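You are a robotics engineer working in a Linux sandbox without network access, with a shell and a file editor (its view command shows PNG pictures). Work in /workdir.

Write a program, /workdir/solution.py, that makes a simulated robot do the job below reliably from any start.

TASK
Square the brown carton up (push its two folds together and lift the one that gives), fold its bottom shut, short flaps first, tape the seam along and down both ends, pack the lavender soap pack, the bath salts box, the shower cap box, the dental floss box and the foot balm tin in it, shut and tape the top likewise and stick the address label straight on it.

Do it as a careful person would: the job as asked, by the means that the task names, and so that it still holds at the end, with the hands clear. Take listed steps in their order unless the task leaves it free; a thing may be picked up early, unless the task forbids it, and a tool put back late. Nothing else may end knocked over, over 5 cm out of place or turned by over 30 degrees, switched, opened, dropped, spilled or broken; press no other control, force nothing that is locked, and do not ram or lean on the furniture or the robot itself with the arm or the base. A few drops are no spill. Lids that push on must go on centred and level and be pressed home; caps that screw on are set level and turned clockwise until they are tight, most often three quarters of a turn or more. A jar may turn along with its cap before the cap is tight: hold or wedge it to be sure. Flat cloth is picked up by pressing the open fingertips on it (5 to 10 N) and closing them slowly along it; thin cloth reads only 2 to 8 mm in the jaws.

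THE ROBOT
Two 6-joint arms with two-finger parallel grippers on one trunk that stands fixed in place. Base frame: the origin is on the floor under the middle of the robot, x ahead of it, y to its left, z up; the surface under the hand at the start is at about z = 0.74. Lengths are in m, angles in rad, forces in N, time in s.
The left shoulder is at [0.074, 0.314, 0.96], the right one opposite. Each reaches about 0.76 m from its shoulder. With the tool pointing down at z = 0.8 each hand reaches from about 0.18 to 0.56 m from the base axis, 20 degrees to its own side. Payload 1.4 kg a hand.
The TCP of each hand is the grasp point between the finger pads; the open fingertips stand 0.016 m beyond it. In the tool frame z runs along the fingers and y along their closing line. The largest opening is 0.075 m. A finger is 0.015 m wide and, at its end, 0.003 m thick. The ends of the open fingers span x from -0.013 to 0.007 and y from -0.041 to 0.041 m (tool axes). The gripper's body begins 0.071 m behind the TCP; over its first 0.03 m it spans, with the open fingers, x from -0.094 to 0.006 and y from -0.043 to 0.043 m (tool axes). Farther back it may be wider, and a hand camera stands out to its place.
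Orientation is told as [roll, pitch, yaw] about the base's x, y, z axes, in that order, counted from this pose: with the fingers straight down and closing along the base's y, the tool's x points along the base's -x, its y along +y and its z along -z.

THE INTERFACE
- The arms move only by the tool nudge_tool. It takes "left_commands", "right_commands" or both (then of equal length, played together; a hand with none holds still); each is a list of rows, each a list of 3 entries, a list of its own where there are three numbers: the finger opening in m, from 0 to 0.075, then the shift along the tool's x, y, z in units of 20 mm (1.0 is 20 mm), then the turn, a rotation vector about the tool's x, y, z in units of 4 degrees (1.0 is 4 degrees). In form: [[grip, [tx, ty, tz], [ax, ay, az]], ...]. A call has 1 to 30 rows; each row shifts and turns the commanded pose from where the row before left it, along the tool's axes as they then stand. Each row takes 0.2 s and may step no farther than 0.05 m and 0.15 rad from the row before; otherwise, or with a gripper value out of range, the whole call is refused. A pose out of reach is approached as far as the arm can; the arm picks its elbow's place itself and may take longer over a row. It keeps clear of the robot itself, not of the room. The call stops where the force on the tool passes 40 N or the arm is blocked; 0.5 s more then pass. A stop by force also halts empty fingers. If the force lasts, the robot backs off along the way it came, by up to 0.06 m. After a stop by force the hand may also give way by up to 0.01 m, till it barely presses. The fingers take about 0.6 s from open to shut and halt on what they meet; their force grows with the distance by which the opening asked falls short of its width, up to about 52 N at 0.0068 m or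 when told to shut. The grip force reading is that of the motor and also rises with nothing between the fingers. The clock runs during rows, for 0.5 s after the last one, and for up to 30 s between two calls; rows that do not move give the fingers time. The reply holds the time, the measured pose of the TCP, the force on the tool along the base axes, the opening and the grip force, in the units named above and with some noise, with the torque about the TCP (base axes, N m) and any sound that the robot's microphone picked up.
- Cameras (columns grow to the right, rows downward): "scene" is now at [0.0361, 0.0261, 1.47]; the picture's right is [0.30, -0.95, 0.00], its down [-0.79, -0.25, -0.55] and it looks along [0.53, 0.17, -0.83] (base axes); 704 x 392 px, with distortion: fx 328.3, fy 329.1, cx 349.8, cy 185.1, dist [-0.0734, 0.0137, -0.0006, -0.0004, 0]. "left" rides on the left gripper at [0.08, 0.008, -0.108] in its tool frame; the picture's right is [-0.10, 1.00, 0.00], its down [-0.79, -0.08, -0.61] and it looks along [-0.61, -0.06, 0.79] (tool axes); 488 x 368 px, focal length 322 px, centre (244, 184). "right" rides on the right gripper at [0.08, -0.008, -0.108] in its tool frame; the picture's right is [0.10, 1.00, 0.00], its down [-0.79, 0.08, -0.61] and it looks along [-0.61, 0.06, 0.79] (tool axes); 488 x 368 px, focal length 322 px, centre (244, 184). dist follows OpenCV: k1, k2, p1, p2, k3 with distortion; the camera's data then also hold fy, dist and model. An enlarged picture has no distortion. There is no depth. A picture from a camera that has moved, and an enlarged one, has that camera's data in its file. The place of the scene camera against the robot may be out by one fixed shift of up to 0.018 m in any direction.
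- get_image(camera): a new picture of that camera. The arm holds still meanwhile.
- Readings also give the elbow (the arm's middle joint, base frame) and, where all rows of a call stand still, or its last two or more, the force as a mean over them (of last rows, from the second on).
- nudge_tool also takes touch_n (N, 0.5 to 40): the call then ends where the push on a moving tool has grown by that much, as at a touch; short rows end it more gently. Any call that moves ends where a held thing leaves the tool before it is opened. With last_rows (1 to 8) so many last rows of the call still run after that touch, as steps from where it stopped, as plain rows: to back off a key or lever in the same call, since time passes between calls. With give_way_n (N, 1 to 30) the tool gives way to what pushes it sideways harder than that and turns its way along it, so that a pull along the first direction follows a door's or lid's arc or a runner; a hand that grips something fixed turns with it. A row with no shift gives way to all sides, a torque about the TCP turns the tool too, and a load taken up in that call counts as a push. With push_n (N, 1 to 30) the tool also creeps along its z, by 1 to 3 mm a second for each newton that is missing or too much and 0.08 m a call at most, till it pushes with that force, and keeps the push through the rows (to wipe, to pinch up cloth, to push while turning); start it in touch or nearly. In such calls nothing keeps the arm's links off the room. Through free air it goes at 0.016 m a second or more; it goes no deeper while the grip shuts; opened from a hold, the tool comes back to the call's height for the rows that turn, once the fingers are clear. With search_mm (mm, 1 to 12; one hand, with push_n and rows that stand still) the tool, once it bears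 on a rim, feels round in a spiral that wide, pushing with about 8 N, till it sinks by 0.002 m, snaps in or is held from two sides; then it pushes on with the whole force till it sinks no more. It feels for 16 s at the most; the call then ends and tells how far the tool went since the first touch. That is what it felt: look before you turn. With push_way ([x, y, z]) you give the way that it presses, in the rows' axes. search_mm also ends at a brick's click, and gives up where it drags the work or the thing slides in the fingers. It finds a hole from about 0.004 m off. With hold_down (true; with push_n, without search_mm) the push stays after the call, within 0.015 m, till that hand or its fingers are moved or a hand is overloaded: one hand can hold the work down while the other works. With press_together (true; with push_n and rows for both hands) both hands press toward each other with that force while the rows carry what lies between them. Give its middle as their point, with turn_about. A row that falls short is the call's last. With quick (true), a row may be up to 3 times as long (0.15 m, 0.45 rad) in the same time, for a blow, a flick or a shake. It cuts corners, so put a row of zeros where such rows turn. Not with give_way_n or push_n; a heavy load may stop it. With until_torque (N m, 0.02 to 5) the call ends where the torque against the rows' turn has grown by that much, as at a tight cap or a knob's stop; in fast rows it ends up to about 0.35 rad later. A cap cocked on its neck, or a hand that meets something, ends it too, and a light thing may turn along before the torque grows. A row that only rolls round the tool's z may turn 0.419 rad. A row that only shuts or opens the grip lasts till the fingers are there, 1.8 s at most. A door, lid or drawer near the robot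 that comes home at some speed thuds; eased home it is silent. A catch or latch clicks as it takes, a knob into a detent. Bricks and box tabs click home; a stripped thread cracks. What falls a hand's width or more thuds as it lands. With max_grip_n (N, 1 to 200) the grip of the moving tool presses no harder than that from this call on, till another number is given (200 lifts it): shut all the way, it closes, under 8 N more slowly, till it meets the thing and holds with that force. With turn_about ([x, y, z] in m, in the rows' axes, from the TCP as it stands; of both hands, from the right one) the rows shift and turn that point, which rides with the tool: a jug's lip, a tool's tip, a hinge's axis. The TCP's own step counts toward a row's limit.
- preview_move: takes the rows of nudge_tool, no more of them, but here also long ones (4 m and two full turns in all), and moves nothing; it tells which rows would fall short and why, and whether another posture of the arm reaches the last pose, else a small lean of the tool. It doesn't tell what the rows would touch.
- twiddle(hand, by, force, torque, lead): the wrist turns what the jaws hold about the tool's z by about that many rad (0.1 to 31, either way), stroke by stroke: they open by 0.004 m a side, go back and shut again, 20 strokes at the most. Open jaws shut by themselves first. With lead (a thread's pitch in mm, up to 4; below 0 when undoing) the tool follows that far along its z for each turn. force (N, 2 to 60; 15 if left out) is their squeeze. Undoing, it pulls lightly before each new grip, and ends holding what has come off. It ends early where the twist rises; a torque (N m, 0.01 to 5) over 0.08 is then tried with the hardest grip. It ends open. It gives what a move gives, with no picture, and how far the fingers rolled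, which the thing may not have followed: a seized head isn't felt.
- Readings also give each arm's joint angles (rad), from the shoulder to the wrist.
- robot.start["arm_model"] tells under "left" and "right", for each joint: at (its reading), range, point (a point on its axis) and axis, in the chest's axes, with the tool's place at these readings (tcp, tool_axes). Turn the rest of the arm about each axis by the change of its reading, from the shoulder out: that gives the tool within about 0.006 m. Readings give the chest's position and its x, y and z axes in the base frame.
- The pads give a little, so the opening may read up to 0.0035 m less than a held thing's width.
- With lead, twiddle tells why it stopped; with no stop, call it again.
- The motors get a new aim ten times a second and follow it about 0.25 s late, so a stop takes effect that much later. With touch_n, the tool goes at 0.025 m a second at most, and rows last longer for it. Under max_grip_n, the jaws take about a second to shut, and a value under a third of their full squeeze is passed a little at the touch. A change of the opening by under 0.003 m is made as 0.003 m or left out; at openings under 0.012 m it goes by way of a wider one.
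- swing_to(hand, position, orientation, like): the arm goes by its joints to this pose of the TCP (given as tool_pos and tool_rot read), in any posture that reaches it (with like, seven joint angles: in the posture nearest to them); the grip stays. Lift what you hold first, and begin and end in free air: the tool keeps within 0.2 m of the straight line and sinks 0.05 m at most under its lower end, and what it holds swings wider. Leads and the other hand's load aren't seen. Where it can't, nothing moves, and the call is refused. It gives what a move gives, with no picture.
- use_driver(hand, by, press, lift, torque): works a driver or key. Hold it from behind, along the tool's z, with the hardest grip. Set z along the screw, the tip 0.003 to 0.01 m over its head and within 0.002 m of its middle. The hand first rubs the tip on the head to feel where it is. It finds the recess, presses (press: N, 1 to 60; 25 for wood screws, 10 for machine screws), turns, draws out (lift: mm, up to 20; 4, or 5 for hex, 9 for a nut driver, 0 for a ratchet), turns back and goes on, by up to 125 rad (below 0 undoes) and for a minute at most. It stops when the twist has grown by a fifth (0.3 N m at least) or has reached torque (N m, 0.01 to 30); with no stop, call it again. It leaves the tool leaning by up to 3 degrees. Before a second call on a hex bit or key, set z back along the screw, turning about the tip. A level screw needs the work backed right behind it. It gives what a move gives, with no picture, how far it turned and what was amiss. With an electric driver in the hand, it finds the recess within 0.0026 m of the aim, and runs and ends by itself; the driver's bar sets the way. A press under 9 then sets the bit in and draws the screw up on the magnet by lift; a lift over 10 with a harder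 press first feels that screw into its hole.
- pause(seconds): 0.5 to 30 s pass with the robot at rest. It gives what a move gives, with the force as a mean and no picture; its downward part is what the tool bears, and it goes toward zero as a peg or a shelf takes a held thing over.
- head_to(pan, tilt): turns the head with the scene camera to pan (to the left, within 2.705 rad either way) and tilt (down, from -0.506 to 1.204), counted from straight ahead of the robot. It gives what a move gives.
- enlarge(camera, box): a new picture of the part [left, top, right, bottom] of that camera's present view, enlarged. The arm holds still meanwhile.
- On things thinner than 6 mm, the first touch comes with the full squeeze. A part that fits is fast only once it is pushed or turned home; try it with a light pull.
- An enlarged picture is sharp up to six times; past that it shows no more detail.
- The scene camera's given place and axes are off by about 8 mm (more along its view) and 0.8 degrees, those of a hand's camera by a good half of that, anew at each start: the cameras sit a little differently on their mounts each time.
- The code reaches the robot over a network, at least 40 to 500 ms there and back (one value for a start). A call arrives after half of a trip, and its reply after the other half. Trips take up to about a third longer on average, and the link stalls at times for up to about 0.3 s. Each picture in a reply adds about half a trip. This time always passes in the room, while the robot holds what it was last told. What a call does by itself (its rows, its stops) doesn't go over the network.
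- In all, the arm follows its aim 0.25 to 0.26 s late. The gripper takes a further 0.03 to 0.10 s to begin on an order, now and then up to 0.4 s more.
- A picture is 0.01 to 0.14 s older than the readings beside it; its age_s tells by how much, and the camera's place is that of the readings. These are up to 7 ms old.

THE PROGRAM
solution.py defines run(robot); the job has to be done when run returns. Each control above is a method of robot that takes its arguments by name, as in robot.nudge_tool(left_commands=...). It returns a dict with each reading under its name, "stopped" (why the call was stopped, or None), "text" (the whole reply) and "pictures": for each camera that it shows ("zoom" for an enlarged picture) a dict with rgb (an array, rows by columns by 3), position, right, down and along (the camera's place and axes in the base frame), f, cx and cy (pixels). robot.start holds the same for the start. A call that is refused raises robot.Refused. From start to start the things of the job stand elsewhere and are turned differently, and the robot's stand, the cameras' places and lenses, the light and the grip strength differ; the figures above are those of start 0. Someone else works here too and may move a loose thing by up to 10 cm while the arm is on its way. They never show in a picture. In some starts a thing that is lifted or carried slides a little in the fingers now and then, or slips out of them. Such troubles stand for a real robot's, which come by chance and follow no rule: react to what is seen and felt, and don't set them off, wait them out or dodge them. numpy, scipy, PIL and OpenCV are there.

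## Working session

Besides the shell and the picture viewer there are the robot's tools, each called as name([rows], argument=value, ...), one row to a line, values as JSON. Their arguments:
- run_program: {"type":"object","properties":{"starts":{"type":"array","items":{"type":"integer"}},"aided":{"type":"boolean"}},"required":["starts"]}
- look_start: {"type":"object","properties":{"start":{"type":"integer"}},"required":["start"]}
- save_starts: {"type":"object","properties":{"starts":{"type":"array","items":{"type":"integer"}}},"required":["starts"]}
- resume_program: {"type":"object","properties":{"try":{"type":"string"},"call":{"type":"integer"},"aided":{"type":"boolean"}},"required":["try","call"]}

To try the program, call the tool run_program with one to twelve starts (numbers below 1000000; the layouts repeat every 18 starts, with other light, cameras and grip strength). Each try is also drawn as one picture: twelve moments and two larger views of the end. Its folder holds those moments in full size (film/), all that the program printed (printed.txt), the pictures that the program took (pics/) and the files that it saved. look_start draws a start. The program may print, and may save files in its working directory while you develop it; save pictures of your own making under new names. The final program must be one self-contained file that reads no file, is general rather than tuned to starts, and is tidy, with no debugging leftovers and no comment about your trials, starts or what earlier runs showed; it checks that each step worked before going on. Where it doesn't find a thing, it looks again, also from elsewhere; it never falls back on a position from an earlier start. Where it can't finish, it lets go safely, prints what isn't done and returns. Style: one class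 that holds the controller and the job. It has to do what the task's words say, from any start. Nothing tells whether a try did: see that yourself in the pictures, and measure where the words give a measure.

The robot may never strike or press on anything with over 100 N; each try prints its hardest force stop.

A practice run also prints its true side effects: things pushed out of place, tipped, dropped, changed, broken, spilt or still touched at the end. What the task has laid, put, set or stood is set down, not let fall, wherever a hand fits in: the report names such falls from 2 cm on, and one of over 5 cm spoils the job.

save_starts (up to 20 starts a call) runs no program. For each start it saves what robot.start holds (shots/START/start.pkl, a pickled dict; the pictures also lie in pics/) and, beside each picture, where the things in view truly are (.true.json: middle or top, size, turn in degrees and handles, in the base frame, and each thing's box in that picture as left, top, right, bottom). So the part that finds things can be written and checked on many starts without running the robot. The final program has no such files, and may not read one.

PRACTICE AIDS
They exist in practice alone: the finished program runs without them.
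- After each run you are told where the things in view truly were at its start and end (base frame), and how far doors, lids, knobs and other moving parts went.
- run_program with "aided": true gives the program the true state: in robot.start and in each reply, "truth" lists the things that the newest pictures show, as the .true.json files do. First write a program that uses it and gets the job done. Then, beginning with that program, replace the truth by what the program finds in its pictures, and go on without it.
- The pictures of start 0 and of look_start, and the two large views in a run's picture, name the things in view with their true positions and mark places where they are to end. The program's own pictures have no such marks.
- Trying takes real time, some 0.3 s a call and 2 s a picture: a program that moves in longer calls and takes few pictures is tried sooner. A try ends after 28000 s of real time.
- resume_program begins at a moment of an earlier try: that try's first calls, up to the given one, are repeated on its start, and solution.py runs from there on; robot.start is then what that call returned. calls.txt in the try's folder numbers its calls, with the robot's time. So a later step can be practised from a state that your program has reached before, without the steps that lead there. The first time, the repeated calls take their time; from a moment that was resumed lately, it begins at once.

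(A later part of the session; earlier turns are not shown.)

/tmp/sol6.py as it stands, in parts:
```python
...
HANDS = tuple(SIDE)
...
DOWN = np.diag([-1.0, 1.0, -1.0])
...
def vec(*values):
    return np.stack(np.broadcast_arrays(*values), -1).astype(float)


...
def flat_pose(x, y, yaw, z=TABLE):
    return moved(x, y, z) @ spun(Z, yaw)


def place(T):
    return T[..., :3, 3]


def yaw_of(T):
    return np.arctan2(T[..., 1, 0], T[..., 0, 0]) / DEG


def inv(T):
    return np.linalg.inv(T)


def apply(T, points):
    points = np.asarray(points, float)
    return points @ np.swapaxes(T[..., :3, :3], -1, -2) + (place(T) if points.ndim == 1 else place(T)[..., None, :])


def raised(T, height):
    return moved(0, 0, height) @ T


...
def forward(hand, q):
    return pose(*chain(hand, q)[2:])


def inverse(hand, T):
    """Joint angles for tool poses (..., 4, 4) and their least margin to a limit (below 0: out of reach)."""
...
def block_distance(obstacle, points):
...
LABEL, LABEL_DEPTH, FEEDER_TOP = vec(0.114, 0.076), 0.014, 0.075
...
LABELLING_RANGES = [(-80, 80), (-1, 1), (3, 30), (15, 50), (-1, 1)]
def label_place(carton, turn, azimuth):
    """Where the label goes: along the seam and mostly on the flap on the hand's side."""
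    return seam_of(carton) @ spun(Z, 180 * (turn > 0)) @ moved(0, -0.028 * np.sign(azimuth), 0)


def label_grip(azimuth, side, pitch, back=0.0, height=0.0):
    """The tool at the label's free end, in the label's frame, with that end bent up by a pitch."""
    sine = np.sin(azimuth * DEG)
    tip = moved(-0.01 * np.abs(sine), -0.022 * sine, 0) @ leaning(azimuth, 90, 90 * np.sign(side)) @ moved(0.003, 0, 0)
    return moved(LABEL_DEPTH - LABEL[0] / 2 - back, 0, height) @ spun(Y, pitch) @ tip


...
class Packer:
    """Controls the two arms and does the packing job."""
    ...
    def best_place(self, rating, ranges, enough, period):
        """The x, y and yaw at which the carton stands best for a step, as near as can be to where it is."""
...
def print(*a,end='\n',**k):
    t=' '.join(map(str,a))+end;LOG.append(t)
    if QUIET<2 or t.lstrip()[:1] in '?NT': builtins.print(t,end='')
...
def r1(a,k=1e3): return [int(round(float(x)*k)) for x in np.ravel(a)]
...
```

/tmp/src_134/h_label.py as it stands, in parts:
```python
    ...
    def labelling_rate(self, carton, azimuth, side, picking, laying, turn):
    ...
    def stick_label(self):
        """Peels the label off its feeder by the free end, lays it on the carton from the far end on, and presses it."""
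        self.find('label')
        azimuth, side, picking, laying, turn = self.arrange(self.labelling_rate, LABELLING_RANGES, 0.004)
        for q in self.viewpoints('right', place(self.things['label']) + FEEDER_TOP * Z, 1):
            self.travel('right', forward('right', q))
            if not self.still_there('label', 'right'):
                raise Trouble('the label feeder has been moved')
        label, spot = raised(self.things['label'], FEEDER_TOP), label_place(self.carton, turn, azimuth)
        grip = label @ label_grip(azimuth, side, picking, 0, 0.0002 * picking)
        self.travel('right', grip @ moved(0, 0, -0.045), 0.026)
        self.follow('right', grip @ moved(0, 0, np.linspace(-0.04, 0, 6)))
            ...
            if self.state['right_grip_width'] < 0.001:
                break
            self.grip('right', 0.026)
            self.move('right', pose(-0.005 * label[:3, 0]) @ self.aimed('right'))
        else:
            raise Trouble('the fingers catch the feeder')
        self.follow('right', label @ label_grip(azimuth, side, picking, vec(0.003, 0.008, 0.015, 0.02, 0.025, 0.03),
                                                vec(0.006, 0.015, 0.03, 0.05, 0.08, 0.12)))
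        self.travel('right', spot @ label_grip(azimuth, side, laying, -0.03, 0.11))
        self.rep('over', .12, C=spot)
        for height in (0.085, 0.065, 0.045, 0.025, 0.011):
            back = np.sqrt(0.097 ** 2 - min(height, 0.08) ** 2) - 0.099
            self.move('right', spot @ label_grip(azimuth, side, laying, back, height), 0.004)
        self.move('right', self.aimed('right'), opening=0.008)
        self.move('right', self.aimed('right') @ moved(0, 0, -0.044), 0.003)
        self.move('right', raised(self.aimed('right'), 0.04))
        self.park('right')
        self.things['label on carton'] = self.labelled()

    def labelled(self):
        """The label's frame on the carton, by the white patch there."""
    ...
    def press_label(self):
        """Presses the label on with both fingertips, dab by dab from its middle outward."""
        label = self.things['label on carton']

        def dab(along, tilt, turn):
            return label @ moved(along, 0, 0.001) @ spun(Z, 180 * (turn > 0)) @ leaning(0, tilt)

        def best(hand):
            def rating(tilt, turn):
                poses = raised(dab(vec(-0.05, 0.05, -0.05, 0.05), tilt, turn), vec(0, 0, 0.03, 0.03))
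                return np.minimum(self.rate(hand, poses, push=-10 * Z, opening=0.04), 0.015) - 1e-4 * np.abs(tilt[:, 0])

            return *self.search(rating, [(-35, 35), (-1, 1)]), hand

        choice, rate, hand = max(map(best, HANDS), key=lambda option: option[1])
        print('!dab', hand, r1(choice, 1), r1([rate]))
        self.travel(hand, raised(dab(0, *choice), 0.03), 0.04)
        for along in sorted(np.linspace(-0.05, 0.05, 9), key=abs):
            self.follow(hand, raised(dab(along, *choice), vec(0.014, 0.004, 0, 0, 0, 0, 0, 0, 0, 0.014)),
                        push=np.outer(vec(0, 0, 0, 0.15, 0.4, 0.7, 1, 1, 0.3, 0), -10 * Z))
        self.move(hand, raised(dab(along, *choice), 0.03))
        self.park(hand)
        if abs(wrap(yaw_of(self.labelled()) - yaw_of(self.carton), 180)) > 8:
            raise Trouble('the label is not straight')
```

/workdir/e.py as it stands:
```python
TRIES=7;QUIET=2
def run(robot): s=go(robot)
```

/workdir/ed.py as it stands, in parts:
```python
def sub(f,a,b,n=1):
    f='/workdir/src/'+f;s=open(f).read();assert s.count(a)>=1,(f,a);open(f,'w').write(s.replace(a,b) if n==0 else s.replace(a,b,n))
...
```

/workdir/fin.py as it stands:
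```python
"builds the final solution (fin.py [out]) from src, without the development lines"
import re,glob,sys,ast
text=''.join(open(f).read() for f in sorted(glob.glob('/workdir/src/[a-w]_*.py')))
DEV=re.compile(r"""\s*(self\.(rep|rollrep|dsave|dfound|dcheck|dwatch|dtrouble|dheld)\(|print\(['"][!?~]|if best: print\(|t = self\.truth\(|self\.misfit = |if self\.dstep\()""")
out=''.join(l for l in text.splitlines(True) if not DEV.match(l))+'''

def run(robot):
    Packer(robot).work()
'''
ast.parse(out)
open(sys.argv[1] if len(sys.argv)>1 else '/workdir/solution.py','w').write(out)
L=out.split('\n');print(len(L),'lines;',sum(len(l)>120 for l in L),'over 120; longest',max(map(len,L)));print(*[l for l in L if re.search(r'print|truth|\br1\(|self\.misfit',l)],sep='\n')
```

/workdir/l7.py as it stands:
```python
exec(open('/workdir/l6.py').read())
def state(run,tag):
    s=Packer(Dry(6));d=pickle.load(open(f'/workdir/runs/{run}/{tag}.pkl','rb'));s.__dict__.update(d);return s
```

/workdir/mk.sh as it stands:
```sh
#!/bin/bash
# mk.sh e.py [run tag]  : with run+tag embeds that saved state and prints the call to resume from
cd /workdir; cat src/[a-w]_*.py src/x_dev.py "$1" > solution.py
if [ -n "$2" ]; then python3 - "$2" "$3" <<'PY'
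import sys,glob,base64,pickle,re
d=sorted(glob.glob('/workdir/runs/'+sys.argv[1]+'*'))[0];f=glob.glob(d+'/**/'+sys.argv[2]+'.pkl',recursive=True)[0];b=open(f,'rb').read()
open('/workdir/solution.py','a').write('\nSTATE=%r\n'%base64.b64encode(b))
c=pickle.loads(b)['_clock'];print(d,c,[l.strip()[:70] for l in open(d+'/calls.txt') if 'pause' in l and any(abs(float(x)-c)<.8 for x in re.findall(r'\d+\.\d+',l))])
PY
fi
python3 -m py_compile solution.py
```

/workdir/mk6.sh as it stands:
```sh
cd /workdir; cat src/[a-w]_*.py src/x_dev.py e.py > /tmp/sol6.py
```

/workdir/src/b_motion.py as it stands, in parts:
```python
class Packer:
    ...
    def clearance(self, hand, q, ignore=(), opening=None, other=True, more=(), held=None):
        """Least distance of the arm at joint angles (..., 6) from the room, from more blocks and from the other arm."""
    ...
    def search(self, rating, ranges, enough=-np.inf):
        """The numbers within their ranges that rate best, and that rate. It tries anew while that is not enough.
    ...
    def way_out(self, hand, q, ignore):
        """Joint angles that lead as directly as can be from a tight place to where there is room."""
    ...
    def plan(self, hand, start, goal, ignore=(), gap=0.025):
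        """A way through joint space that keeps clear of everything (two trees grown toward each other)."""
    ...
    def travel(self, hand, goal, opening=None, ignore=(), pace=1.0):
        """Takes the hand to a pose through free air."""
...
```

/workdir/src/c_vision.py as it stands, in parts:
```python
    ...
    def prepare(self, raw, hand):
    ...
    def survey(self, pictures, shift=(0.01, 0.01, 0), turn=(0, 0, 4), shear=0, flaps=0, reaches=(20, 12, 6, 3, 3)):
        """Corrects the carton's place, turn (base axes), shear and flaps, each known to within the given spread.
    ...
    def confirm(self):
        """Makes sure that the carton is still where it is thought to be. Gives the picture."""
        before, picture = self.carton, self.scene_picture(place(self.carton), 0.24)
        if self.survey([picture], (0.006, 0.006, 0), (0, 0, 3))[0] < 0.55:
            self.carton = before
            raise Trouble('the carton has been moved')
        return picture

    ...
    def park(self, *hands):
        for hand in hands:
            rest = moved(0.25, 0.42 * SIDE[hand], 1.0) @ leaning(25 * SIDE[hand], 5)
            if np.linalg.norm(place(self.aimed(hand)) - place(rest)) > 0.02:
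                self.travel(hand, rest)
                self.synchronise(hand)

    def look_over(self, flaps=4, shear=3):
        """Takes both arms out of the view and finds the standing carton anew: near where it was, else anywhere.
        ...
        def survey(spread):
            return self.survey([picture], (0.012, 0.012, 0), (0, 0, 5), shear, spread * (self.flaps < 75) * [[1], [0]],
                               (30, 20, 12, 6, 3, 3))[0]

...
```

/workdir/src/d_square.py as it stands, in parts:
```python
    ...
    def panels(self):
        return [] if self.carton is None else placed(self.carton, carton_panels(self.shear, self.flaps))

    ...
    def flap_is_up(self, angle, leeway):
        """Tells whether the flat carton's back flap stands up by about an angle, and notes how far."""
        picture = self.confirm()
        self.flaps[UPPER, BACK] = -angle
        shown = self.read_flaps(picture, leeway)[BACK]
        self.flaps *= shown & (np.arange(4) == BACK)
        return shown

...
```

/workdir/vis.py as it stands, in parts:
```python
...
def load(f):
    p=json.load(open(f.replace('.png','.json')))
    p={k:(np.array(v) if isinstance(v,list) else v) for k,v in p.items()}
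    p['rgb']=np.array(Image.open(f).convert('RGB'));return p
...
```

```bash
cd /workdir && W=200 X='^seen\|^\[ \|^!ripple' ./lg.sh 143_start114 18 21; echo ------; W=200 X='^seen\|^\[ \|^!ripple' ./lg.sh 139_start96 18 20; cat l6.py; grep -n "def balls_of" -A14 src/a_head.py; sed -n 1,40p src/f_tape.py; sed -n 1,32p src/e_move.py
```

```text
# 18 laying the label on t=1988 cpu=277
found label r [232,-624,-46] [-19,-5,-1] 5
!here [-40.707 0.688 30. 26.836 0.541] [4]
found label r [229,-622,-45] [-22,-3,0] 6
!cmdgap [533,147,1] travel 1017
MOVED address label [1,-1,9,0,0] grip:843 stick_label:2856
shut l[-724,749,184]F[0,0,-2]w39.5 r[-48,11,14]F[2,-1,2]w0.2 C[452,-244,792]y-67t90 
MOVED address label [-35,31,82,0,46] stick_label:2864
MOVED brown carton [-16,85,0,-6,3] travel:1017 stick_label:2866
MOVED lavender soap pack [-21,86,-2,-6,-3] travel:1017 stick_label:2866
MOVED bath salts box [-13,91,-2,-5,-3] travel:1017 stick_label:2866
MOVED shower cap box [-14,98,0,-5,0] travel:1017 stick_label:2866
MOVED dental floss box [-26,93,0,-5,0] travel:1017 stick_label:2866
MOVED foot balm tin [-20,95,0,-5,0] travel:1017 stick_label:2866
MOVED address label [155,309,-16,-154,81] travel:1017 stick_label:2866
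MOVED address label [-27,14,35,-46,-86] travel:1017 stick_label:2866
over l[689,-184,155]F[0,0,-2]w39.5 r[-22,12,113]F[0,1,0]w0.2 C[435,-157,792]y-73t90 
!cmdgap [544,10,76] stick_label 2870
MOVED address label [-8,15,-25,0,0] stick_label:2870
MOVED address label [10,-17,-19,0,0] stick_label:2870
MOVED address label [4,-8,-11,-1,-14] stick_label:2870
MOVED address label [2,-4,-10,0,-12] stick_label:2870
MOVED address label [0,-2,-7,1,-12] stick_label:2870
MOVED address label [1,-1,-11,0,1] stick_label:2872
!labelled [-3,-29,111,78] 1 {'name': 'address label','centre': [0.354,-0.283,0.842],'size': [0.076,0.114,0.0],'yaw': 25.0,'tilt': 4,'foot_top_z': [0.838,0.847]}
# 19 pressing the label t=2061 cpu=279
!dab right [-10,0] [14]
MOVED address label [0,0,1,0,-4] press_label:2910
!labelled [-2,-30,113,77] 1 {'name': 'address label','centre': [0.354,-0.283,0.843],'size': [0.076,0.114,0.0],'yaw': 25.0,'tilt': 0,'foot_top_z': [0.841,0.845]}
# 20 putting the tape gun back t=2097 cpu=279
found gun s [-44,-578,-38] 19
The carton is packed,taped and labelled.
------
# 18 laying the label on t=2014 cpu=312
found label r [230,-625,-46] [-21,-6,-1] 6
!here [-38.785 0.759 29.965 36.808 0.772] [5]
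found label r [229,-625,-46] [-22,-6,-1] 9
!cmdgap [533,147,7] travel 1016
MOVED address label [2,-1,9,0,0] grip:843 stick_label:2851
shut l[-739,740,184]F[0,0,-1]w40.3 r[-47,11,13]F[1,-1,1]w0.2 C[326,-331,792]y116t90 
MOVED address label [-31,32,85,1,39] stick_label:2859
MOVED address label [163,272,-28,-168,127] travel:1016 stick_label:2861
MOVED address label [-39,16,37,-24,-119] travel:1016 stick_label:2861
over l[707,-221,155]F[0,0,-1]w40.3 r[-22,12,113]F[-1,1,0]w0.2 C[325,-329,792]y116t90 
MOVED address label [-8,15,-27,1,2] stick_label:2865
MOVED address label [7,-11,-10,-1,-11] stick_label:2865
MOVED address label [4,-8,-10,0,-13] stick_label:2865
MOVED address label [3,-4,-10,0,-15] stick_label:2865
MOVED address label [2,-2,-4,1,-7] stick_label:2865
MOVED address label [1,-2,-5,0,-3] stick_label:2866
MOVED address label [0,-1,-7,0,0] stick_label:2867
!labelled [-5,-43,115,76] 8 {'name': 'address label','centre': [0.355,-0.313,0.845],'size': [0.076,0.114,0.0],'yaw': 35.0,'tilt': 0,'foot_top_z': [0.845,0.845]}
# 19 pressing the label t=2080 cpu=314
!dab right [0,0] [15]
!labelled [-5,-43,115,77] 8 {'name': 'address label','centre': [0.355,-0.313,0.845],'size': [0.076,0.114,0.0],'yaw': 35.0,'tilt': 0,'foot_top_z': [0.844,0.845]}
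# 20 putting the tape gun back t=2114 cpu=314
"layout 6 bench: exec this to get s (Packer on a dry robot)"
import sys,os
os.environ['OMP_NUM_THREADS']='1';os.environ.setdefault('SOL','/tmp/sol6.py')
ARGS=sys.argv[1:];sys.argv=sys.argv[:1]
import pathlib
exec(pathlib.Path('/workdir/dry.py').read_text().split("args=[a for")[0])
def fresh(goods=False):
    s=Packer(Dry(6));s.look_round();s.homes['gun']=s.things['gun']
    if not goods:
        for n in GOODS: del s.room[n]
    return s
def best(s,rating,ranges,z,enough=0.005,places=[(0.2,0.62),(-0.5,0.2),(-90,90)],n=3):
    def anywhere(x,y,yaw,*c):
        C=flat_pose(x,y,yaw,z);return np.minimum(rating(C,*c),s.standing_room(C))
    for _ in range(n):
        t=time.process_time();c,r=s.search(anywhere,places+ranges,enough);print(np.round(c,3),r1([r]),r1([s.standing_room(flat_pose(*c[:3],z)[None])]),round(time.process_time()-t),flush=True)
    return c
485:def balls_of(grasp, size=None):
486-    """Balls, in tool axes, that fill the gun or a thing of a size."""
487-    balls = GUN_BALLS if size is None else vec(vec(-0.2, 0.2) * size[0], 0, size[2] / 2, 0.03)
488-    return np.column_stack([apply(inv(grasp), balls[:, :3]), balls[:, 3]])
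489-
490-
491-def floor_of(carton):
492-    """The middle of the upright carton's floor: x along it, y away from the left shoulder."""
493-    away = ((place(carton) - vec(0.06, 0.3, 0)) * carton[..., :3, 1]).sum(-1)
494-    return carton @ moved(0, 0, CARD / 2 - HINGE[1]) @ spun(Z, 180 * (away < 0))
495-
496-
497-def goods_grasp(size, along, tilt):
498-    return moved(along * (size[0] - 0.05), 0, min(size[2] - 0.014, 0.024)) @ leaning(0, tilt) @ moved(0.002, 0, 0)
499-

    # ---------------------------------------------------------------- carrying things

    def take(self, hand, name, grasp, opening):
        """Comes down on a thing that lies on the table, grips it and lifts it."""
        self.travel(hand, lifted(self.things[name] @ grasp, HOVER), opening)
        if not self.still_there(name, hand):
            raise Trouble(f'the {name} has been moved')
        goal = self.things[name] @ grasp
        self.follow(hand, lifted(goal, HOVER * vec(1, 0.8, 0.6, 0.4, 0.22, 0.1, 0.03, 0)))
        self.grip(hand, 0, max_grip_n=GOODS_GRIP if name in GOODS else 200)
        self.carried[hand] = name, grasp, max(self.state[hand + '_grip_width'], 0.017)
        self.check_grip(hand)
        self.homes.setdefault(name, self.things[name])
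        del self.room[name]
        self.held[hand] = balls_of(grasp, self.sizes.get(name))
        self.load[hand] = np.r_[Z, 0, 0, 0] if name in GOODS else np.r_[3.4 * Z, apply(inv(grasp), (0.02, 0, 0.028))]
        self.move(hand, raised(goal, 0.08), 0.015)
        self.check_grip(hand)

    def holding(self, hand):
        name, _, width = self.carried[hand]
        least, most = (width - 0.012, 0.072) if name in GOODS else (width - 0.002, 0.026)
        return least < self.state[hand + '_grip_width'] < most

    def check_grip(self, hand):
        if not self.holding(hand):
            raise Trouble(f'the {self.carried[hand][0]} is not between the fingers')

    def release(self, hand, opening):
        self.grip(hand, opening)
        self.carried[hand] = self.held[hand] = self.load[hand] = None

    def lay(self, hand, spot):
        """Sets what the hand carries down on the table."""
        name, grasp, _ = self.carried[hand]
        self.travel(hand, raised(spot @ grasp, 0.05))
        self.move(hand, raised(spot @ grasp, 0.002), 0.01)
        self.load[hand] = None
        self.move(hand, spot @ grasp)

    # ---------------------------------------------------------------- moving the carton between both hands

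    def is_shut(self):
        return self.flaps[UPPER, ::2].min() > 75

    def hull(self):
        """The block that holds the carton, in the carton's frame."""
        corners = corners_of(carton_panels(self.shear, self.flaps))
        return block(corners.min(0), corners.max(0))

    def standing_room(self, cartons, more=()):
        """The room that the standing carton and its upper flaps have at some poses."""
        middle, half = block((-0.114, -0.079, -0.126), (0.114, 0.079, 0.05))
        flaps = corners_of(placed(cartons, carton_panels(self.shear, self.flaps)[4:8]))
        return np.minimum(self.berth(cartons @ middle, half, more), self.free_space(flaps) - 0.01)

    def best_place(self, rating, ranges, enough, period):
        """The x, y and yaw at which the carton stands best for a step, as near as can be to where it is."""
        near, now = self.carton, yaw_of(self.carton)

        def anywhere(x, y, yaw, *choice):
            carton = flat_pose(x, y, yaw, near[2, 3])
            away = np.hypot(x - near[0, 3], y - near[1, 3]) + 0.002 * np.abs(yaw - now)
            room = self.standing_room(carton, placed(self.homes['gun'], GUN_BLOCKS))
            return np.minimum(rating(carton, *choice), room) - 0.005 * away[:, 0]

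        places = [(0.28, 0.52), (-0.3, 0.15), (now - period / 2, now + period / 2)]
        spot, rate = self.search(anywhere, places + ranges, enough)
        print('!there', np.round(spot, 3), r1([rate]))
        return spot[:3], rate
```

```bash
cd /workdir && ./mk6.sh && cat > /tmp/t1.py <<'E'
exec(open('/workdir/l7.py').read())
for run,ch in (('143_start114',(-40.707,0.688,30.,26.836,0.541)),('139_start96',(-38.785,0.759,29.965,36.808,0.772))):
    s=state(run,'s18')
    az,side,pick,lay,turn=ch
    label,spot=raised(s.things['label'],FEEDER_TOP),label_place(s.carton,turn,az)
    A=label@label_grip(az,side,pick,0.03,0.12);B=spot@label_grip(az,side,lay,-0.03,0.11)
    qa,qb=inverse('right',A)[0],inverse('right',B)[0]
    print(run,r1(place(s.carton)),yaw_of(s.carton),r1(place(A)),r1(place(B)),qa,qb)
    s.room['carton']=s.panels()
    G=label_grip(az,side,0)
    pts=apply(inv(G),vec(np.linspace(-.043,.057,5)[:,None],vec(-.038,0,.038),0).reshape(-1,3))
    for rep in range(3):
        out,back=s.way_out('right',qa,()),s.way_out('right',qb,())
        way=out[:-1]+s.plan('right',out[-1],back[-1])+back[-2::-1]
        fine=np.vstack([np.linspace(a,b,20) for a,b in zip(way,way[1:])])
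        T=forward('right',fine)
        P=apply(T,pts)
        d=np.min([block_distance(o,P).min(-1) for o in s.panels()],0)
        c=s.clearance('right',fine)
        print(len(way),'label gap',r1([d.min()]),'arm',r1([c.min()]),'z',r1(T[::len(T)//12,2,3]), r1(d[::len(T)//12]))
E
python3 /tmp/t1.py 2>&1 | tail -20; sed -n '/nudge/p' runs/143_start114/calls.txt | tail -32 | cut -c1-150; ls runs/143_start114/pics | tail -24
```

```text
143_start114 [367, -276, 792] 112.51789387070168 [184, -542, 945] [332, -325, 963] [-0.4648 -0.3032  2.8443 -0.2331  2.5425 -1.2876] [-0.7391  0.2635  2.2076  1.4458  0.4997  1.9825]
11 label gap [-1] arm [26] z [945, 927, 917, 911, 908, 905, 896, 894, 893, 884, 862, 948, 963] [206, 209, 207, 202, 195, 190, 174, 168, 166, 155, 120, 5, 58]
8 label gap [-1] arm [25] z [945, 980, 1001, 963, 919, 870, 856, 920, 942, 952, 958, 962, 963] [206, 223, 234, 204, 166, 116, 73, 2, 2, 27, 40, 55, 57]
9 label gap [-2] arm [33] z [945, 945, 941, 936, 936, 936, 936, 938, 939, 941, 900, 988, 968] [206, 205, 178, 127, 110, 102, 101, 94, 89, 88, 1, 36, 54]
139_start96 [380, -300, 792] -64.29756072464768 [182, -543, 945] [349, -348, 966] [-0.4779 -0.3314  2.8518 -0.2252  2.5136 -1.2959] [-0.7405  0.29    2.0436  1.4454  0.6201  1.9649]
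6 label gap [-2] arm [26] z [945, 945, 945, 928, 897, 883, 881, 880, 863, 902, 960, 963, 966] [198, 198, 198, 184, 156, 129, 126, 123, 79, -1, 29, 37, 45]
9 label gap [-2] arm [31] z [945, 945, 945, 945, 930, 926, 924, 921, 880, 943, 958, 959, 965] [198, 198, 199, 199, 196, 195, 194, 190, 129, 6, 20, 23, 43]
10 label gap [-2] arm [25] z [945, 969, 976, 977, 976, 885, 873, 876, 895, 957, 980, 981] [198, 173, 163, 159, 159, 76, 38, 11, -2, -1, 36, 48]
845 1984.3 s nudge_tool
855 1995.3 s nudge_tool
857 2000.2 s nudge_tool
859 2008.0 s nudge_tool
861 2015.5 s nudge_tool
862 2018.4 s nudge_tool
863 2020.4 s nudge_tool
864 2021.8 s nudge_tool
866 2024.4 s nudge_tool
867 2031.4 s nudge_tool
868 2034.7 s nudge_tool
870 2037.7 s nudge_tool
871 2039.9 s nudge_tool
872 2042.1 s nudge_tool
873 2044.1 s nudge_tool
874 2045.7 s nudge_tool
875 2046.9 s nudge_tool
876 2050.7 s nudge_tool
877 2052.1 s nudge_tool
878 2058.2 s nudge_tool
882 2064.2 s nudge_tool
883 2067.0 s nudge_tool
884 2069.8 s nudge_tool
885 2072.7 s nudge_tool
886 2075.5 s nudge_tool
887 2078.5 s nudge_tool
888 2081.5 s nudge_tool
889 2084.6 s nudge_tool
890 2087.6 s nudge_tool
891 2091.1 s nudge_tool
892 2092.1 s nudge_tool
893 2094.7 s nudge_tool
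916_zoom.json
916_zoom.png
917_zoom.json
917_zoom.png
918_zoom.json
918_zoom.png
919_zoom.json
919_zoom.png
920_zoom.json
920_zoom.png
922_right.json
922_right.png
926_right.json
926_right.png
931_zoom.json
931_zoom.png
935_zoom.json
935_zoom.png
947_zoom.json
947_zoom.png
962_zoom.json
962_zoom.png
964_zoom.json
964_zoom.png
```

```bash
cd /workdir && grep -h "has been moved" runs/1[0-4]*/printed.txt runs/1[0-4]*/log.txt 2>/dev/null | sed 's/ [a-z_<>]*:[0-9]*//g' | sort | uniq -c | sort -rn | head -20; grep -n "def still_there" -A22 src/c_finding.py
```

```text
     20 ? step 11 the dental floss box has been moved
     12 ? step 6 the carton has been moved
      8 ? step 16 the carton has been moved
      6 ? step 3 the carton has been moved
      6 ? step 10  the bath salts box has been moved
      4 ? step 6 the gun has been moved
      4 ? step 16 the gun has been moved
      2 ? the lavender soap pack has been moved
      2 ? step 14 the carton has been moved
      2 ? step 10 the shower cap box has been moved
      2 ? step 10 the carton has been moved
      1 ? the bath salts box has been moved
136:    def still_there(self, name, hand):
137-        """Takes a close look from the hand that is about to take a thing, and tells whether it lies as expected.
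138-
139-        Where that look does not show one of the goods well, the hand makes way for the scene camera and comes back.
140-        """
141-        part, offset = ('handle', moved(-0.088, HANDLE_Y, 0)) if name == 'gun' else (name, np.eye(4))
142-        before, size, hover = self.things[name] @ offset, self.sizes.get(name, Y), self.aimed(hand)
143-
144-        def accepted(T, leeway):
145-            if T is None or self.sizes.get(name, Y) is not size:
146-                return False
147-            period = 1 if size[0] == size[1] else 90 if 0 < size[0] - size[1] < 0.006 else 180
148-            turn = wrap(yaw_of(T) - yaw_of(before), period)
149-            if np.linalg.norm(place(T) - place(before)) > leeway or abs(turn) > 12:
150-                return False
151-            self.put(name, flat_pose(*T[:2, 3], yaw_of(before) + turn) @ inv(offset))
152-            return True
153-
154-        picture = self.hand_picture(hand)
155-        if accepted(close := self.locate(part, picture), 0.03):
156-            self.dfound(name, picture)
157-            return True
158-        print('?still', name, close is not None and r1(place(close) - place(before)), self.misfit)
```

```bash
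cd /workdir && for f in runs/1[2-4]*/log.txt; do a=$(sed -n '/^# 18 /,/^# 19 /p' $f | grep '^!here\|^!there' | sed 's/  */ /g' | tr '\n' ' ' | cut -c1-230); [ -n "$a" ] && echo "$(basename $(dirname $f)) $a"; done | tail -50
```

```text
138_start42 !here [-39.377 0.872 30. 34.812 0.638] [3] !there [ 0.325 -0.224 -114.479 11.264 -0.456 26.691 29.758 0.276] [8] !here [11.881 -0.301 26.253 30.023 0.075] [9] 
139_start24 !here [-38.822 1. 30. 27.64 0.519] [4] !there [ 0.333 -0.213 68.211 16.339 -0.742 23.718 31.076 0.607] [8] !here [13.112 -0.754 24.862 30.378 0.332] [9] 
139_start60 !here [-38.601 0.741 30. 31.694 0.416] [1] !there [ 0.35 -0.204 39.796 23.613 -0.658 21.292 33.596 -0.546] [8] !here [17.688 -0.202 24.118 31.361 0.61 ] [9] 
139_start78 !here [-40.82 0.287 30. 30.213 0.701] [3] !there [ 0.357 -0.143 23.806 17.387 -0.679 24.601 31.26 -0.637] [7] !here [-35.392 0.563 30. 17.058 0.298] [-1] !there [ 0.345 -0.172 -144.839 17.295 -0.949 23.909 31.206 -0.846] [8] !here
139_start96 !here [-38.785 0.759 29.965 36.808 0.772] [5] 
143_start114 !here [-40.707 0.688 30. 26.836 0.541] [4] 
143_start132 !here [-41.486 0.576 30. 30.716 0.836] [2] !there [ 0.331 -0.22 -136.976 18.173 -0.621 24.214 32.751 -0.326] [8] !here [15.768 -0.442 25.024 30.919 0.701] [9] 
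143_start42 !here [-39.247 0.807 30. 35.845 1. ] [2] !there [ 0.323 -0.221 40.666 16.912 -0.552 25.379 31.394 -0.847] [8] !here [17.448 -0.82 23.745 31.252 -0.195] [9] 
143_start6 !here [-41.362 0.925 30. 25.275 0.78 ] [3] !there [ 0.354 -0.189 -139.162 15.469 -0.824 24.069 31.698 -0.689] [8] !here [15.32 -0.674 23.54 30.825 0.203] [9] 
```

```bash
cd /workdir && for f in runs/1[0-3]*/log.txt; do a=$(sed -n '/^# [0-9]* laying the label/,/^# [0-9]* pressing/p' $f | grep '^!here\|^!there' | sed 's/\[[^]]*\] //; s/  */ /g' | tr '\n' ' ' | cut -c1-130); [ -n "$a" ] && echo -n "$(basename $(dirname $f)) $a; "; done; echo; cat dryall.sh; grep -n "def tape(" -A40 src/f_tape.py | grep -n "look_over\|confirm\|park"
```

```text
102_start10 !here [10] ; 102_start11 !here [10] ; 102_start12 !here [11] ; 102_start13 !here [10] ; 102_start16 !here [11] ; 102_start17 !here [-21] !there [10] !here [11] ; 102_start8 !here [12] ; 110_start14 !here [11] ; 110_start15 !here [11] ; 110_start2 !here [11] ; 110_start36 !here [11] ; 110_start37 !here [-1] !there [10] !here [11] ; 110_start39 !here [10] ; 110_start40 !here [11] ; 110_start41 !here [-4] !there [11] !here [11] ; 110_start43 !here [-17] !there [10] !here [11] ; 110_start53 !here [11] ; 110_start9 !here [-3] !there [9] !here [11] ; 117_start14 !here [12] ; 117_start37 !here [11] ; 117_start41 !here [7] ; 117_start46 !here [10] !here [10] ; 117_start57 !here [-8] !there [11] !here [12] ; 117_start58 !here [11] ; 117_start65 !here [3] !there [10] !here [11] ; 117_start66 !here [11] ; 120_start67 !here [10] ; 120_start70 !here [9] ; 120_start71 !here [11] ; 120_start72 !here [11] ; 120_start74 !here [-5] !there [10] !here [11] ; 120_start75 !here [-7] !there [11] !here [12] ; 120_start77 !here [8] ; 120_start81 !here [-2] !there [9]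 !here [11] ; 120_start82 !here [10] ; 125_start103 !here [-2] !there [11] !here [12] ; 125_start104 !here [11] ; 125_start105 !here [11] ; 125_start107 !here [11] ; 125_start91 !here [-2] !there [10] !here [11] ; 125_start94 !here [11] ; 125_start97 !here [-16] !there [10] !here [11] ; 125_start98 !here [12] ; 131_start101 !here [1] !there [9] !here [11] ; 131_start102 !here [11] ; 131_start107 !here [11] ; 131_start113 !here [-1] !there [11] !here [11] ; 131_start118 !here [10] ; 131_start121 !here [7] ; 131_start124 !here [-4] !there [10] !here [11] ; 131_start90 !here [10] ; 131_start93 !here [2] !there [11] !here [12] ; 132_start110 !here [-6] !there [10] !here [11] ; 132_start115 !here [-17] !there [10] !here [11] ; 132_start117 !here [-2] !there [9] !here [11] ; 132_start128 !here [-6] !there [10] !here [11] ; 132_start129 !here [-4] !there [10] !here [12] ; 132_start130 !here [9] ; 132_start131 !here [11] ; 132_start133 !here [11] ; 132_start134 !here [12] ; 132_start135 !here [-2] !there [9] !here [11] ; 132_start136 !here [10] !here [10] ; 138_start42 !here [3] !there [8] !here [9] ; 139_start24 !here [4] !there [8] !here [9] ; 139_start60 !here [1] !there [8] !here [9] ; 139_start78 !here [3] !there [7] !here [-1] !there [8] !here [9] ; 139_start96 !here [5] ; 
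#!/bin/bash
cd /workdir; cp solution.py /tmp/sol.py; echo ${@:-0 1 2 3 4 5 7 8 9 10 11 12 13 14 15 16 17} | tr ' ' '\n' | SOL=/tmp/sol.py xargs -P2 -n1 python3 dry.py -q > /tmp/dryall.txt 2>&1; sort -n -s /tmp/dryall.txt | cut -c1-330
15:288-        self.park('left')
27:300-        self.park('left')
29:302-        self.look_over()
```

```bash
cd /workdir && cat > /tmp/p.py <<'E'
from ed import sub
sub('h_label.py',"LABELLING_RANGES, 0.004)","LABELLING_RANGES, 0.006)")
sub('h_label.py',"""        self.travel('right', spot @ label_grip(azimuth, side, laying, -0.03, 0.11))
""","""        self.held['right'] = np.c_[apply(inv(label_grip(azimuth, side, 0)), vec(vec(0, 0.035), 0, 0)), [0.04] * 2]
        self.travel('right', spot @ label_grip(azimuth, side, laying, -0.03, 0.11))
        self.held['right'] = None
""")
sub('h_label.py',"""        self.park('right')
        self.things['label on carton']""","""        self.look_over()
        self.things['label on carton']""")
E
PYTHONPATH=. python3 /tmp/p.py && ./mk.sh e.py && ./mk6.sh && cat > /tmp/t1.py <<'E'
exec(open('/workdir/l7.py').read())
import glob
for f in sorted(glob.glob('/workdir/runs/1[34]*/s1[78].pkl')):
    run,tag=f.split('/')[-2],f.split('/')[-1][:-4]
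    L=open(f'/workdir/runs/{run}/log.txt').read()
    if f'# {tag[1:]} laying the label' not in L: continue
    s=state(run,tag)
    ch,rate=s.search(lambda *c:s.labelling_rate(s.carton,*c),LABELLING_RANGES,0.006)
    if rate<0.006:
        spot,_=s.best_place(s.labelling_rate,LABELLING_RANGES,0.006,180);s.carton=flat_pose(*spot,s.carton[2,3])
        ch,rate=s.search(lambda *c:s.labelling_rate(s.carton,*c),LABELLING_RANGES,0.006)
    az,side,pick,lay,turn=ch
    label,spot=raised(s.things['label'],FEEDER_TOP),label_place(s.carton,turn,az)
    A=label@label_grip(az,side,pick,0.03,0.12);B=spot@label_grip(az,side,lay,-0.03,0.11)
    qa,qb=inverse('right',A)[0],inverse('right',B)[0]
    s.room['carton']=s.panels();s.opening['right']=0
    G=label_grip(az,side,0)
    pts=apply(inv(G),vec(np.linspace(-.043,.057,5)[:,None],vec(-.038,0,.038),0).reshape(-1,3))
    res=[]
    for held in (None,np.c_[apply(inv(G), vec(vec(0, 0.035), 0, 0)), [0.04] * 2]):
        s.held['right']=held;t=time.process_time()
        out,back=s.way_out('right',qa,()),s.way_out('right',qb,())
        way=out[:-1]+s.plan('right',out[-1],back[-1])+back[-2::-1]
        fine=np.vstack([np.linspace(a,b,20) for a,b in zip(way,way[1:])])
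        T=forward('right',fine);P=apply(T,pts)
        d=np.min([block_distance(o,P).min(-1) for b in s.room.values() for o in b],0)
        tilt=np.degrees(np.arccos((T@inv(G))[:,2,2])).max()
        res.append((len(out),len(back),len(way),r1([d.min()])[0],round(tilt),round(time.process_time()-t,1)))
    builtins.print(run,r1(ch,1),r1([rate]),*res,flush=True)
E
python3 /tmp/t1.py 2>&1 | grep -v '^!' | tail -40
```

```text
131_start101 [41, 1, 7, 29, -1] [11] (1, 1, 2, 0, 40, 0.0) (1, 1, 8, 50, 42, 0.1)
131_start102 [36, 1, 4, 29, -1] [11] (1, 1, 2, 31, 34, 0.0) (1, 1, 11, 45, 33, 0.1)
131_start107 [30, 1, 9, 27, 0] [11] (1, 1, 2, 20, 36, 0.0) (1, 1, 7, 52, 33, 0.2)
131_start113 [27, 1, 5, 27, -1] [11] (1, 1, 2, -2, 41, 0.0) (2, 1, 10, 25, 37, 0.2)
131_start118 [0, 1, 18, 28, -1] [10] (1, 1, 2, 20, 37, 0.0) (1, 1, 10, 46, 35, 0.1)
131_start121 [66, 1, 17, 50, -1] [7] (1, 1, 2, 33, 50, 0.0) (1, 2, 3, 33, 50, 0.0)
131_start124 [-1, -1, 10, 28, 1] [11] (1, 1, 10, -2, 44, 0.1) (2, 1, 11, 35, 64, 0.2)
131_start90 [41, 1, 10, 31, 0] [10] (1, 1, 2, 43, 32, 0.0) (1, 1, 7, 54, 34, 0.2)
131_start93 [15, 0, 3, 27, 0] [12] (1, 1, 2, 34, 30, 0.0) (1, 1, 10, 54, 34, 0.1)
132_start110 [0, 1, 12, 27, -1] [11] (1, 1, 2, 15, 34, 0.0) (1, 1, 7, 60, 39, 0.3)
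132_start115 [24, 1, 9, 27, -1] [11] (1, 1, 6, -18, 48, 0.1) (1, 1, 10, 38, 51, 0.2)
132_start117 [0, 1, 11, 28, 0] [11] (1, 1, 2, 34, 29, 0.0) (1, 1, 8, 53, 36, 0.2)
132_start128 [1, 0, 13, 27, -1] [11] (1, 1, 2, 7, 36, 0.0) (1, 1, 8, 47, 37, 0.2)
132_start129 [11, 0, 3, 27, -1] [12] (1, 1, 2, 49, 27, 0.0) (1, 1, 8, 57, 27, 0.2)
132_start130 [35, 1, 26, 28, -1] [9] (1, 1, 2, 48, 33, 0.0) (1, 1, 8, 63, 32, 0.1)
132_start131 [43, 1, 3, 33, -1] [11] (1, 1, 2, 22, 34, 0.0) (2, 2, 4, 24, 33, 0.1)
132_start133 [31, 1, 6, 27, -1] [11] (1, 1, 2, 35, 32, 0.0) (1, 1, 5, 46, 30, 0.1)
132_start134 [5, 0, 4, 27, -1] [12] (1, 1, 2, 25, 35, 0.0) (2, 1, 12, 38, 33, 0.2)
132_start135 [-24, 0, 6, 27, 0] [11] (1, 1, 2, 0, 38, 0.0) (1, 1, 6, 42, 39, 0.2)
132_start136 [0, 0, 17, 28, -1] [10] (1, 1, 2, 14, 38, 0.0) (1, 1, 11, 61, 51, 0.2)
138_start42 [11, -1, 26, 30, 1] [9] (1, 1, 2, 14, 32, 0.0) (1, 2, 12, 29, 41, 0.3)
139_start24 [14, -1, 24, 31, 0] [9] (1, 1, 2, 2, 31, 0.0) (1, 2, 11, 25, 33, 0.5)
139_start60 [21, -1, 21, 33, 0] [9] (1, 1, 2, -7, 33, 0.0) (1, 2, 11, 28, 33, 0.9)
139_start78 [15, 0, 24, 31, -1] [9] (1, 2, 3, -24, 35, 0.0) (1, 2, 20, 26, 49, 0.8)
139_start96 [11, 0, 27, 30, 1] [9] (1, 1, 2, 25, 33, 0.0) (1, 2, 9, 26, 33, 0.2)
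143_start114 [14, -1, 24, 30, 0] [9] (1, 1, 2, 32, 31, 0.0) (1, 2, 3, 39, 30, 0.0)
143_start132 [24, 0, 21, 34, 0] [9] (1, 1, 2, -9, 34, 0.0) (1, 2, 15, 24, 52, 1.2)
143_start42 [16, 0, 25, 31, -1] [9] (1, 1, 2, 5, 31, 0.0) (1, 2, 8, 30, 33, 0.4)
143_start6 [11, 0, 26, 30, 0] [9] (1, 1, 2, 30, 32, 0.0) (1, 2, 9, 40, 38, 0.3)
```

```bash
cd /workdir && cat > /tmp/p.py <<'E'
from ed import sub
sub('h_label.py',"""        self.look_over()
        self.things['label on carton'] = self.labelled()""","""        self.park('right')
        self.labelled()""")
sub('h_label.py',"""        label = self.things['label on carton']
""","""        self.confirm()
        label = self.labelled()
""")
E
PYTHONPATH=. python3 /tmp/p.py && ./mk.sh e.py && ./mk6.sh && cat > /tmp/t2.py <<'E'
exec(open('/workdir/l7.py').read())
import glob,json
from PIL import Image
for f in sorted(glob.glob('/workdir/runs/1[34]*/s1[89].pkl')):
    run,tag=f.split('/')[-2],f.split('/')[-1][:-4]
    L=open(f'/workdir/runs/{run}/log.txt').read()
    if f'# {tag[1:]} pressing the label' not in L: continue
    s=state(run,tag)
    out=[]
    for h in HANDS:
        T=s.command[h];s.state[h+'_tool_pos']=T[:3,3];s.state[h+'_tool_rot']=Rotation.from_matrix(T[:3,:3]@DOWN).as_euler('xyz')
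    zs=sorted(glob.glob(f'/workdir/runs/{run}/pics/*_zoom.png'),key=lambda p:int(p.split('/')[-1].split('_')[0]))[-5:]
    C=s.carton
    for z in zs:
        raw=json.load(open(z[:-4]+'.json'));raw['rgb']=np.array(Image.open(z).convert('RGB'))
        s.carton=C;p=s.prepare(raw,None)
        try: sh=s.survey([p],(0.006,0.006,0),(0,0,3))[0]
        except Exception as e: sh=-1
        out.append((z.split('/')[-1][:-9],round(raw['f']),round(sh,2),round(np.linalg.norm(place(s.carton)-place(C))*1e3)))
    builtins.print(run,*out,flush=True)
E
python3 /tmp/t2.py 2>&1 | grep -v '^!' | sed 's/np.float64//g' | tail -40
```

```text
131_start101
131_start102
131_start107
131_start113
131_start118
131_start121
131_start124
131_start90
131_start93
132_start110
132_start115
132_start117
132_start128
132_start129
132_start130
132_start131
132_start133
132_start134
132_start135
132_start136
138_start42 ('1000', 1948, 1.0, 0) ('1003', 1215, 1.0, 0) ('1014', 885, 1.0, 0) ('1029', 885, 1.0, 0) ('1031', 711, 1.0, 0)
139_start24 ('1020', 1944, 1.0, 0) ('1023', 1213, 1.0, 0) ('1034', 888, 1.0, 0) ('1050', 888, 1.0, 0) ('1052', 703, 1.0, 0)
139_start60 ('1082', 1891, 1.0, 0) ('1085', 1173, 1.0, 0) ('1097', 858, 1.0, 0) ('1112', 858, 1.0, 0) ('1114', 681, 1.0, 0)
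139_start78 ('940', 1897, 1.0, 0) ('943', 1167, 1.0, 0) ('955', 850, 1.0, 0) ('970', 850, 1.0, 0) ('972', 687, 1.0, 0)
139_start96 ('960', 1250, 1.0, 0) ('971', 931, 1.0, 0) ('986', 931, 1.0, 0) ('988', 710, 1.0, 0) ('1001', 697, 1.0, 0)
143_start114 ('931', 1932, 1.0, 0) ('935', 1220, 1.0, 0) ('947', 914, 1.0, 0) ('962', 914, 1.0, 0) ('964', 700, 1.0, 0)
143_start132 ('1010', 1902, 1.0, 0) ('1013', 1160, 1.0, 0) ('1024', 855, 1.0, 0) ('1040', 855, 1.0, 0) ('1042', 682, 1.0, 0)
143_start42 ('994', 1918, 1.0, 0) ('997', 1204, 1.0, 0) ('1008', 884, 1.0, 0) ('1023', 884, 1.0, 0) ('1025', 702, 1.0, 0)
143_start6 ('888', 1887, 1.0, 0) ('891', 1180, 1.0, 0) ('902', 858, 1.0, 0) ('917', 858, 1.0, 0) ('919', 688, 1.0, 0)
```

```bash
cd /workdir && grep -n "survey" dry.py | cut -c1-160; cat > /tmp/t2.py <<'E'
import os;os.environ['OMP_NUM_THREADS']='1'
exec(open('/tmp/sol6.py').read())
import glob,json
from PIL import Image
for f in sorted(glob.glob('/workdir/runs/1[34]*/s1[89].pkl')):
    run,tag=f.split('/')[-2],f.split('/')[-1][:-4]
    L=open(f'/workdir/runs/{run}/log.txt').read()
    if f'# {tag[1:]} pressing the label' not in L: continue
    s=Packer.__new__(Packer);s.__dict__.update(pickle.load(open(f,'rb')));s.state={}
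    out=[]
    for h in HANDS:
        T=s.command[h];s.state[h+'_tool_pos']=T[:3,3];s.state[h+'_tool_rot']=Rotation.from_matrix(T[:3,:3]@DOWN).as_euler('xyz');s.state[h+'_grip_width']=.04
    zs=sorted(glob.glob(f'/workdir/runs/{run}/pics/*_zoom.png'),key=lambda p:int(p.split('/')[-1].split('_')[0]))[-3:]
    C=s.carton
    for z in zs:
        raw=json.load(open(z[:-4]+'.json'));raw['rgb']=np.array(Image.open(z).convert('RGB'))
        s.carton=C;p=s.prepare(raw,None)
        sh=s.survey([p],(0.006,0.006,0),(0,0,3))[0]
        out.append((z.split('/')[-1][:-9],round(raw['f']),round(sh,2),round(np.linalg.norm(place(s.carton)-place(C))*1e3)))
    if out: builtins.print(run,*out,flush=True)
E
python3 /tmp/t2.py 2>&1 | grep -v '^!' | sed 's/np.float64//g' | tail -40
```

```text
48:P=Packer;P.look_round=look_round;P.survey=lambda s,p,*a,**k:[1.0]*len(p);P.roll_up=lambda s,seam,p:s.steer_from(vec(.106,0,.012));P.roll_down=lambda s,seam,p
138_start42 ('1014', 885, (0.95), 0) ('1029', 885, (0.95), 0) ('1031', 711, (1.05), 1)
139_start24 ('1034', 888, (0.93), 0) ('1050', 888, (0.93), 0) ('1052', 703, (1.0), 1)
139_start60 ('1097', 858, (0.95), 0) ('1112', 858, (0.96), 0) ('1114', 681, (0.0), 0)
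139_start78 ('955', 850, (0.96), 0) ('970', 850, (0.96), 0) ('972', 687, (0.0), 0)
139_start96 ('986', 931, (0.88), 2) ('988', 710, (0.0), 0) ('1001', 697, (0.65), 2)
143_start114 ('947', 914, (0.22), 9) ('962', 914, (0.24), 9) ('964', 700, (0.0), 0)
143_start132 ('1024', 855, (0.94), 0) ('1040', 855, (0.93), 0) ('1042', 682, (0.85), 0)
143_start42 ('1008', 884, (0.92), 1) ('1023', 884, (0.92), 1) ('1025', 702, (0.8), 1)
143_start6 ('902', 858, (0.93), 1) ('917', 858, (0.94), 1) ('919', 688, (0.0), 0)
```

```bash
cd /workdir && ./dryall.sh 5 6 && python3 fin.py && wc -l solution.py && awk 'length>120' solution.py | wc -l && python3 -m py_compile solution.py && grep -n "print(\|truth\|pickle\|open(\|r1(" solution.py; python3 -m pyflakes solution.py 2>&1 | head; diff <(cat keep_134.py) solution.py | grep -c '^[<>]'
```

```text
5 calls 475 cpu 123 drags 8 gaps 0 
6 calls 545 cpu 217 drags 9 gaps 8 
2905 lines; 0 over 120; longest 120
                print(f'Not done, because {reason}:', ', '.join(name for name, *_ in steps[number:]))
        print('The carton is packed, taped and labelled.')
2904 solution.py
0
2476:    def flap_left_open(self):
2498:                    and (rest.min() > 48 or not self.flap_left_open()))
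2898:                print(f'Not done, because {reason}:', ', '.join(name for name, *_ in steps[number:]))
2900:        print('The carton is packed, taped and labelled.')
python3.13: No module named pyflakes
153
```

```bash
cd /workdir && cp solution.py keep_144.py && rm -rf src_144 && cp -r src src_144
```

```text
(no output)
```

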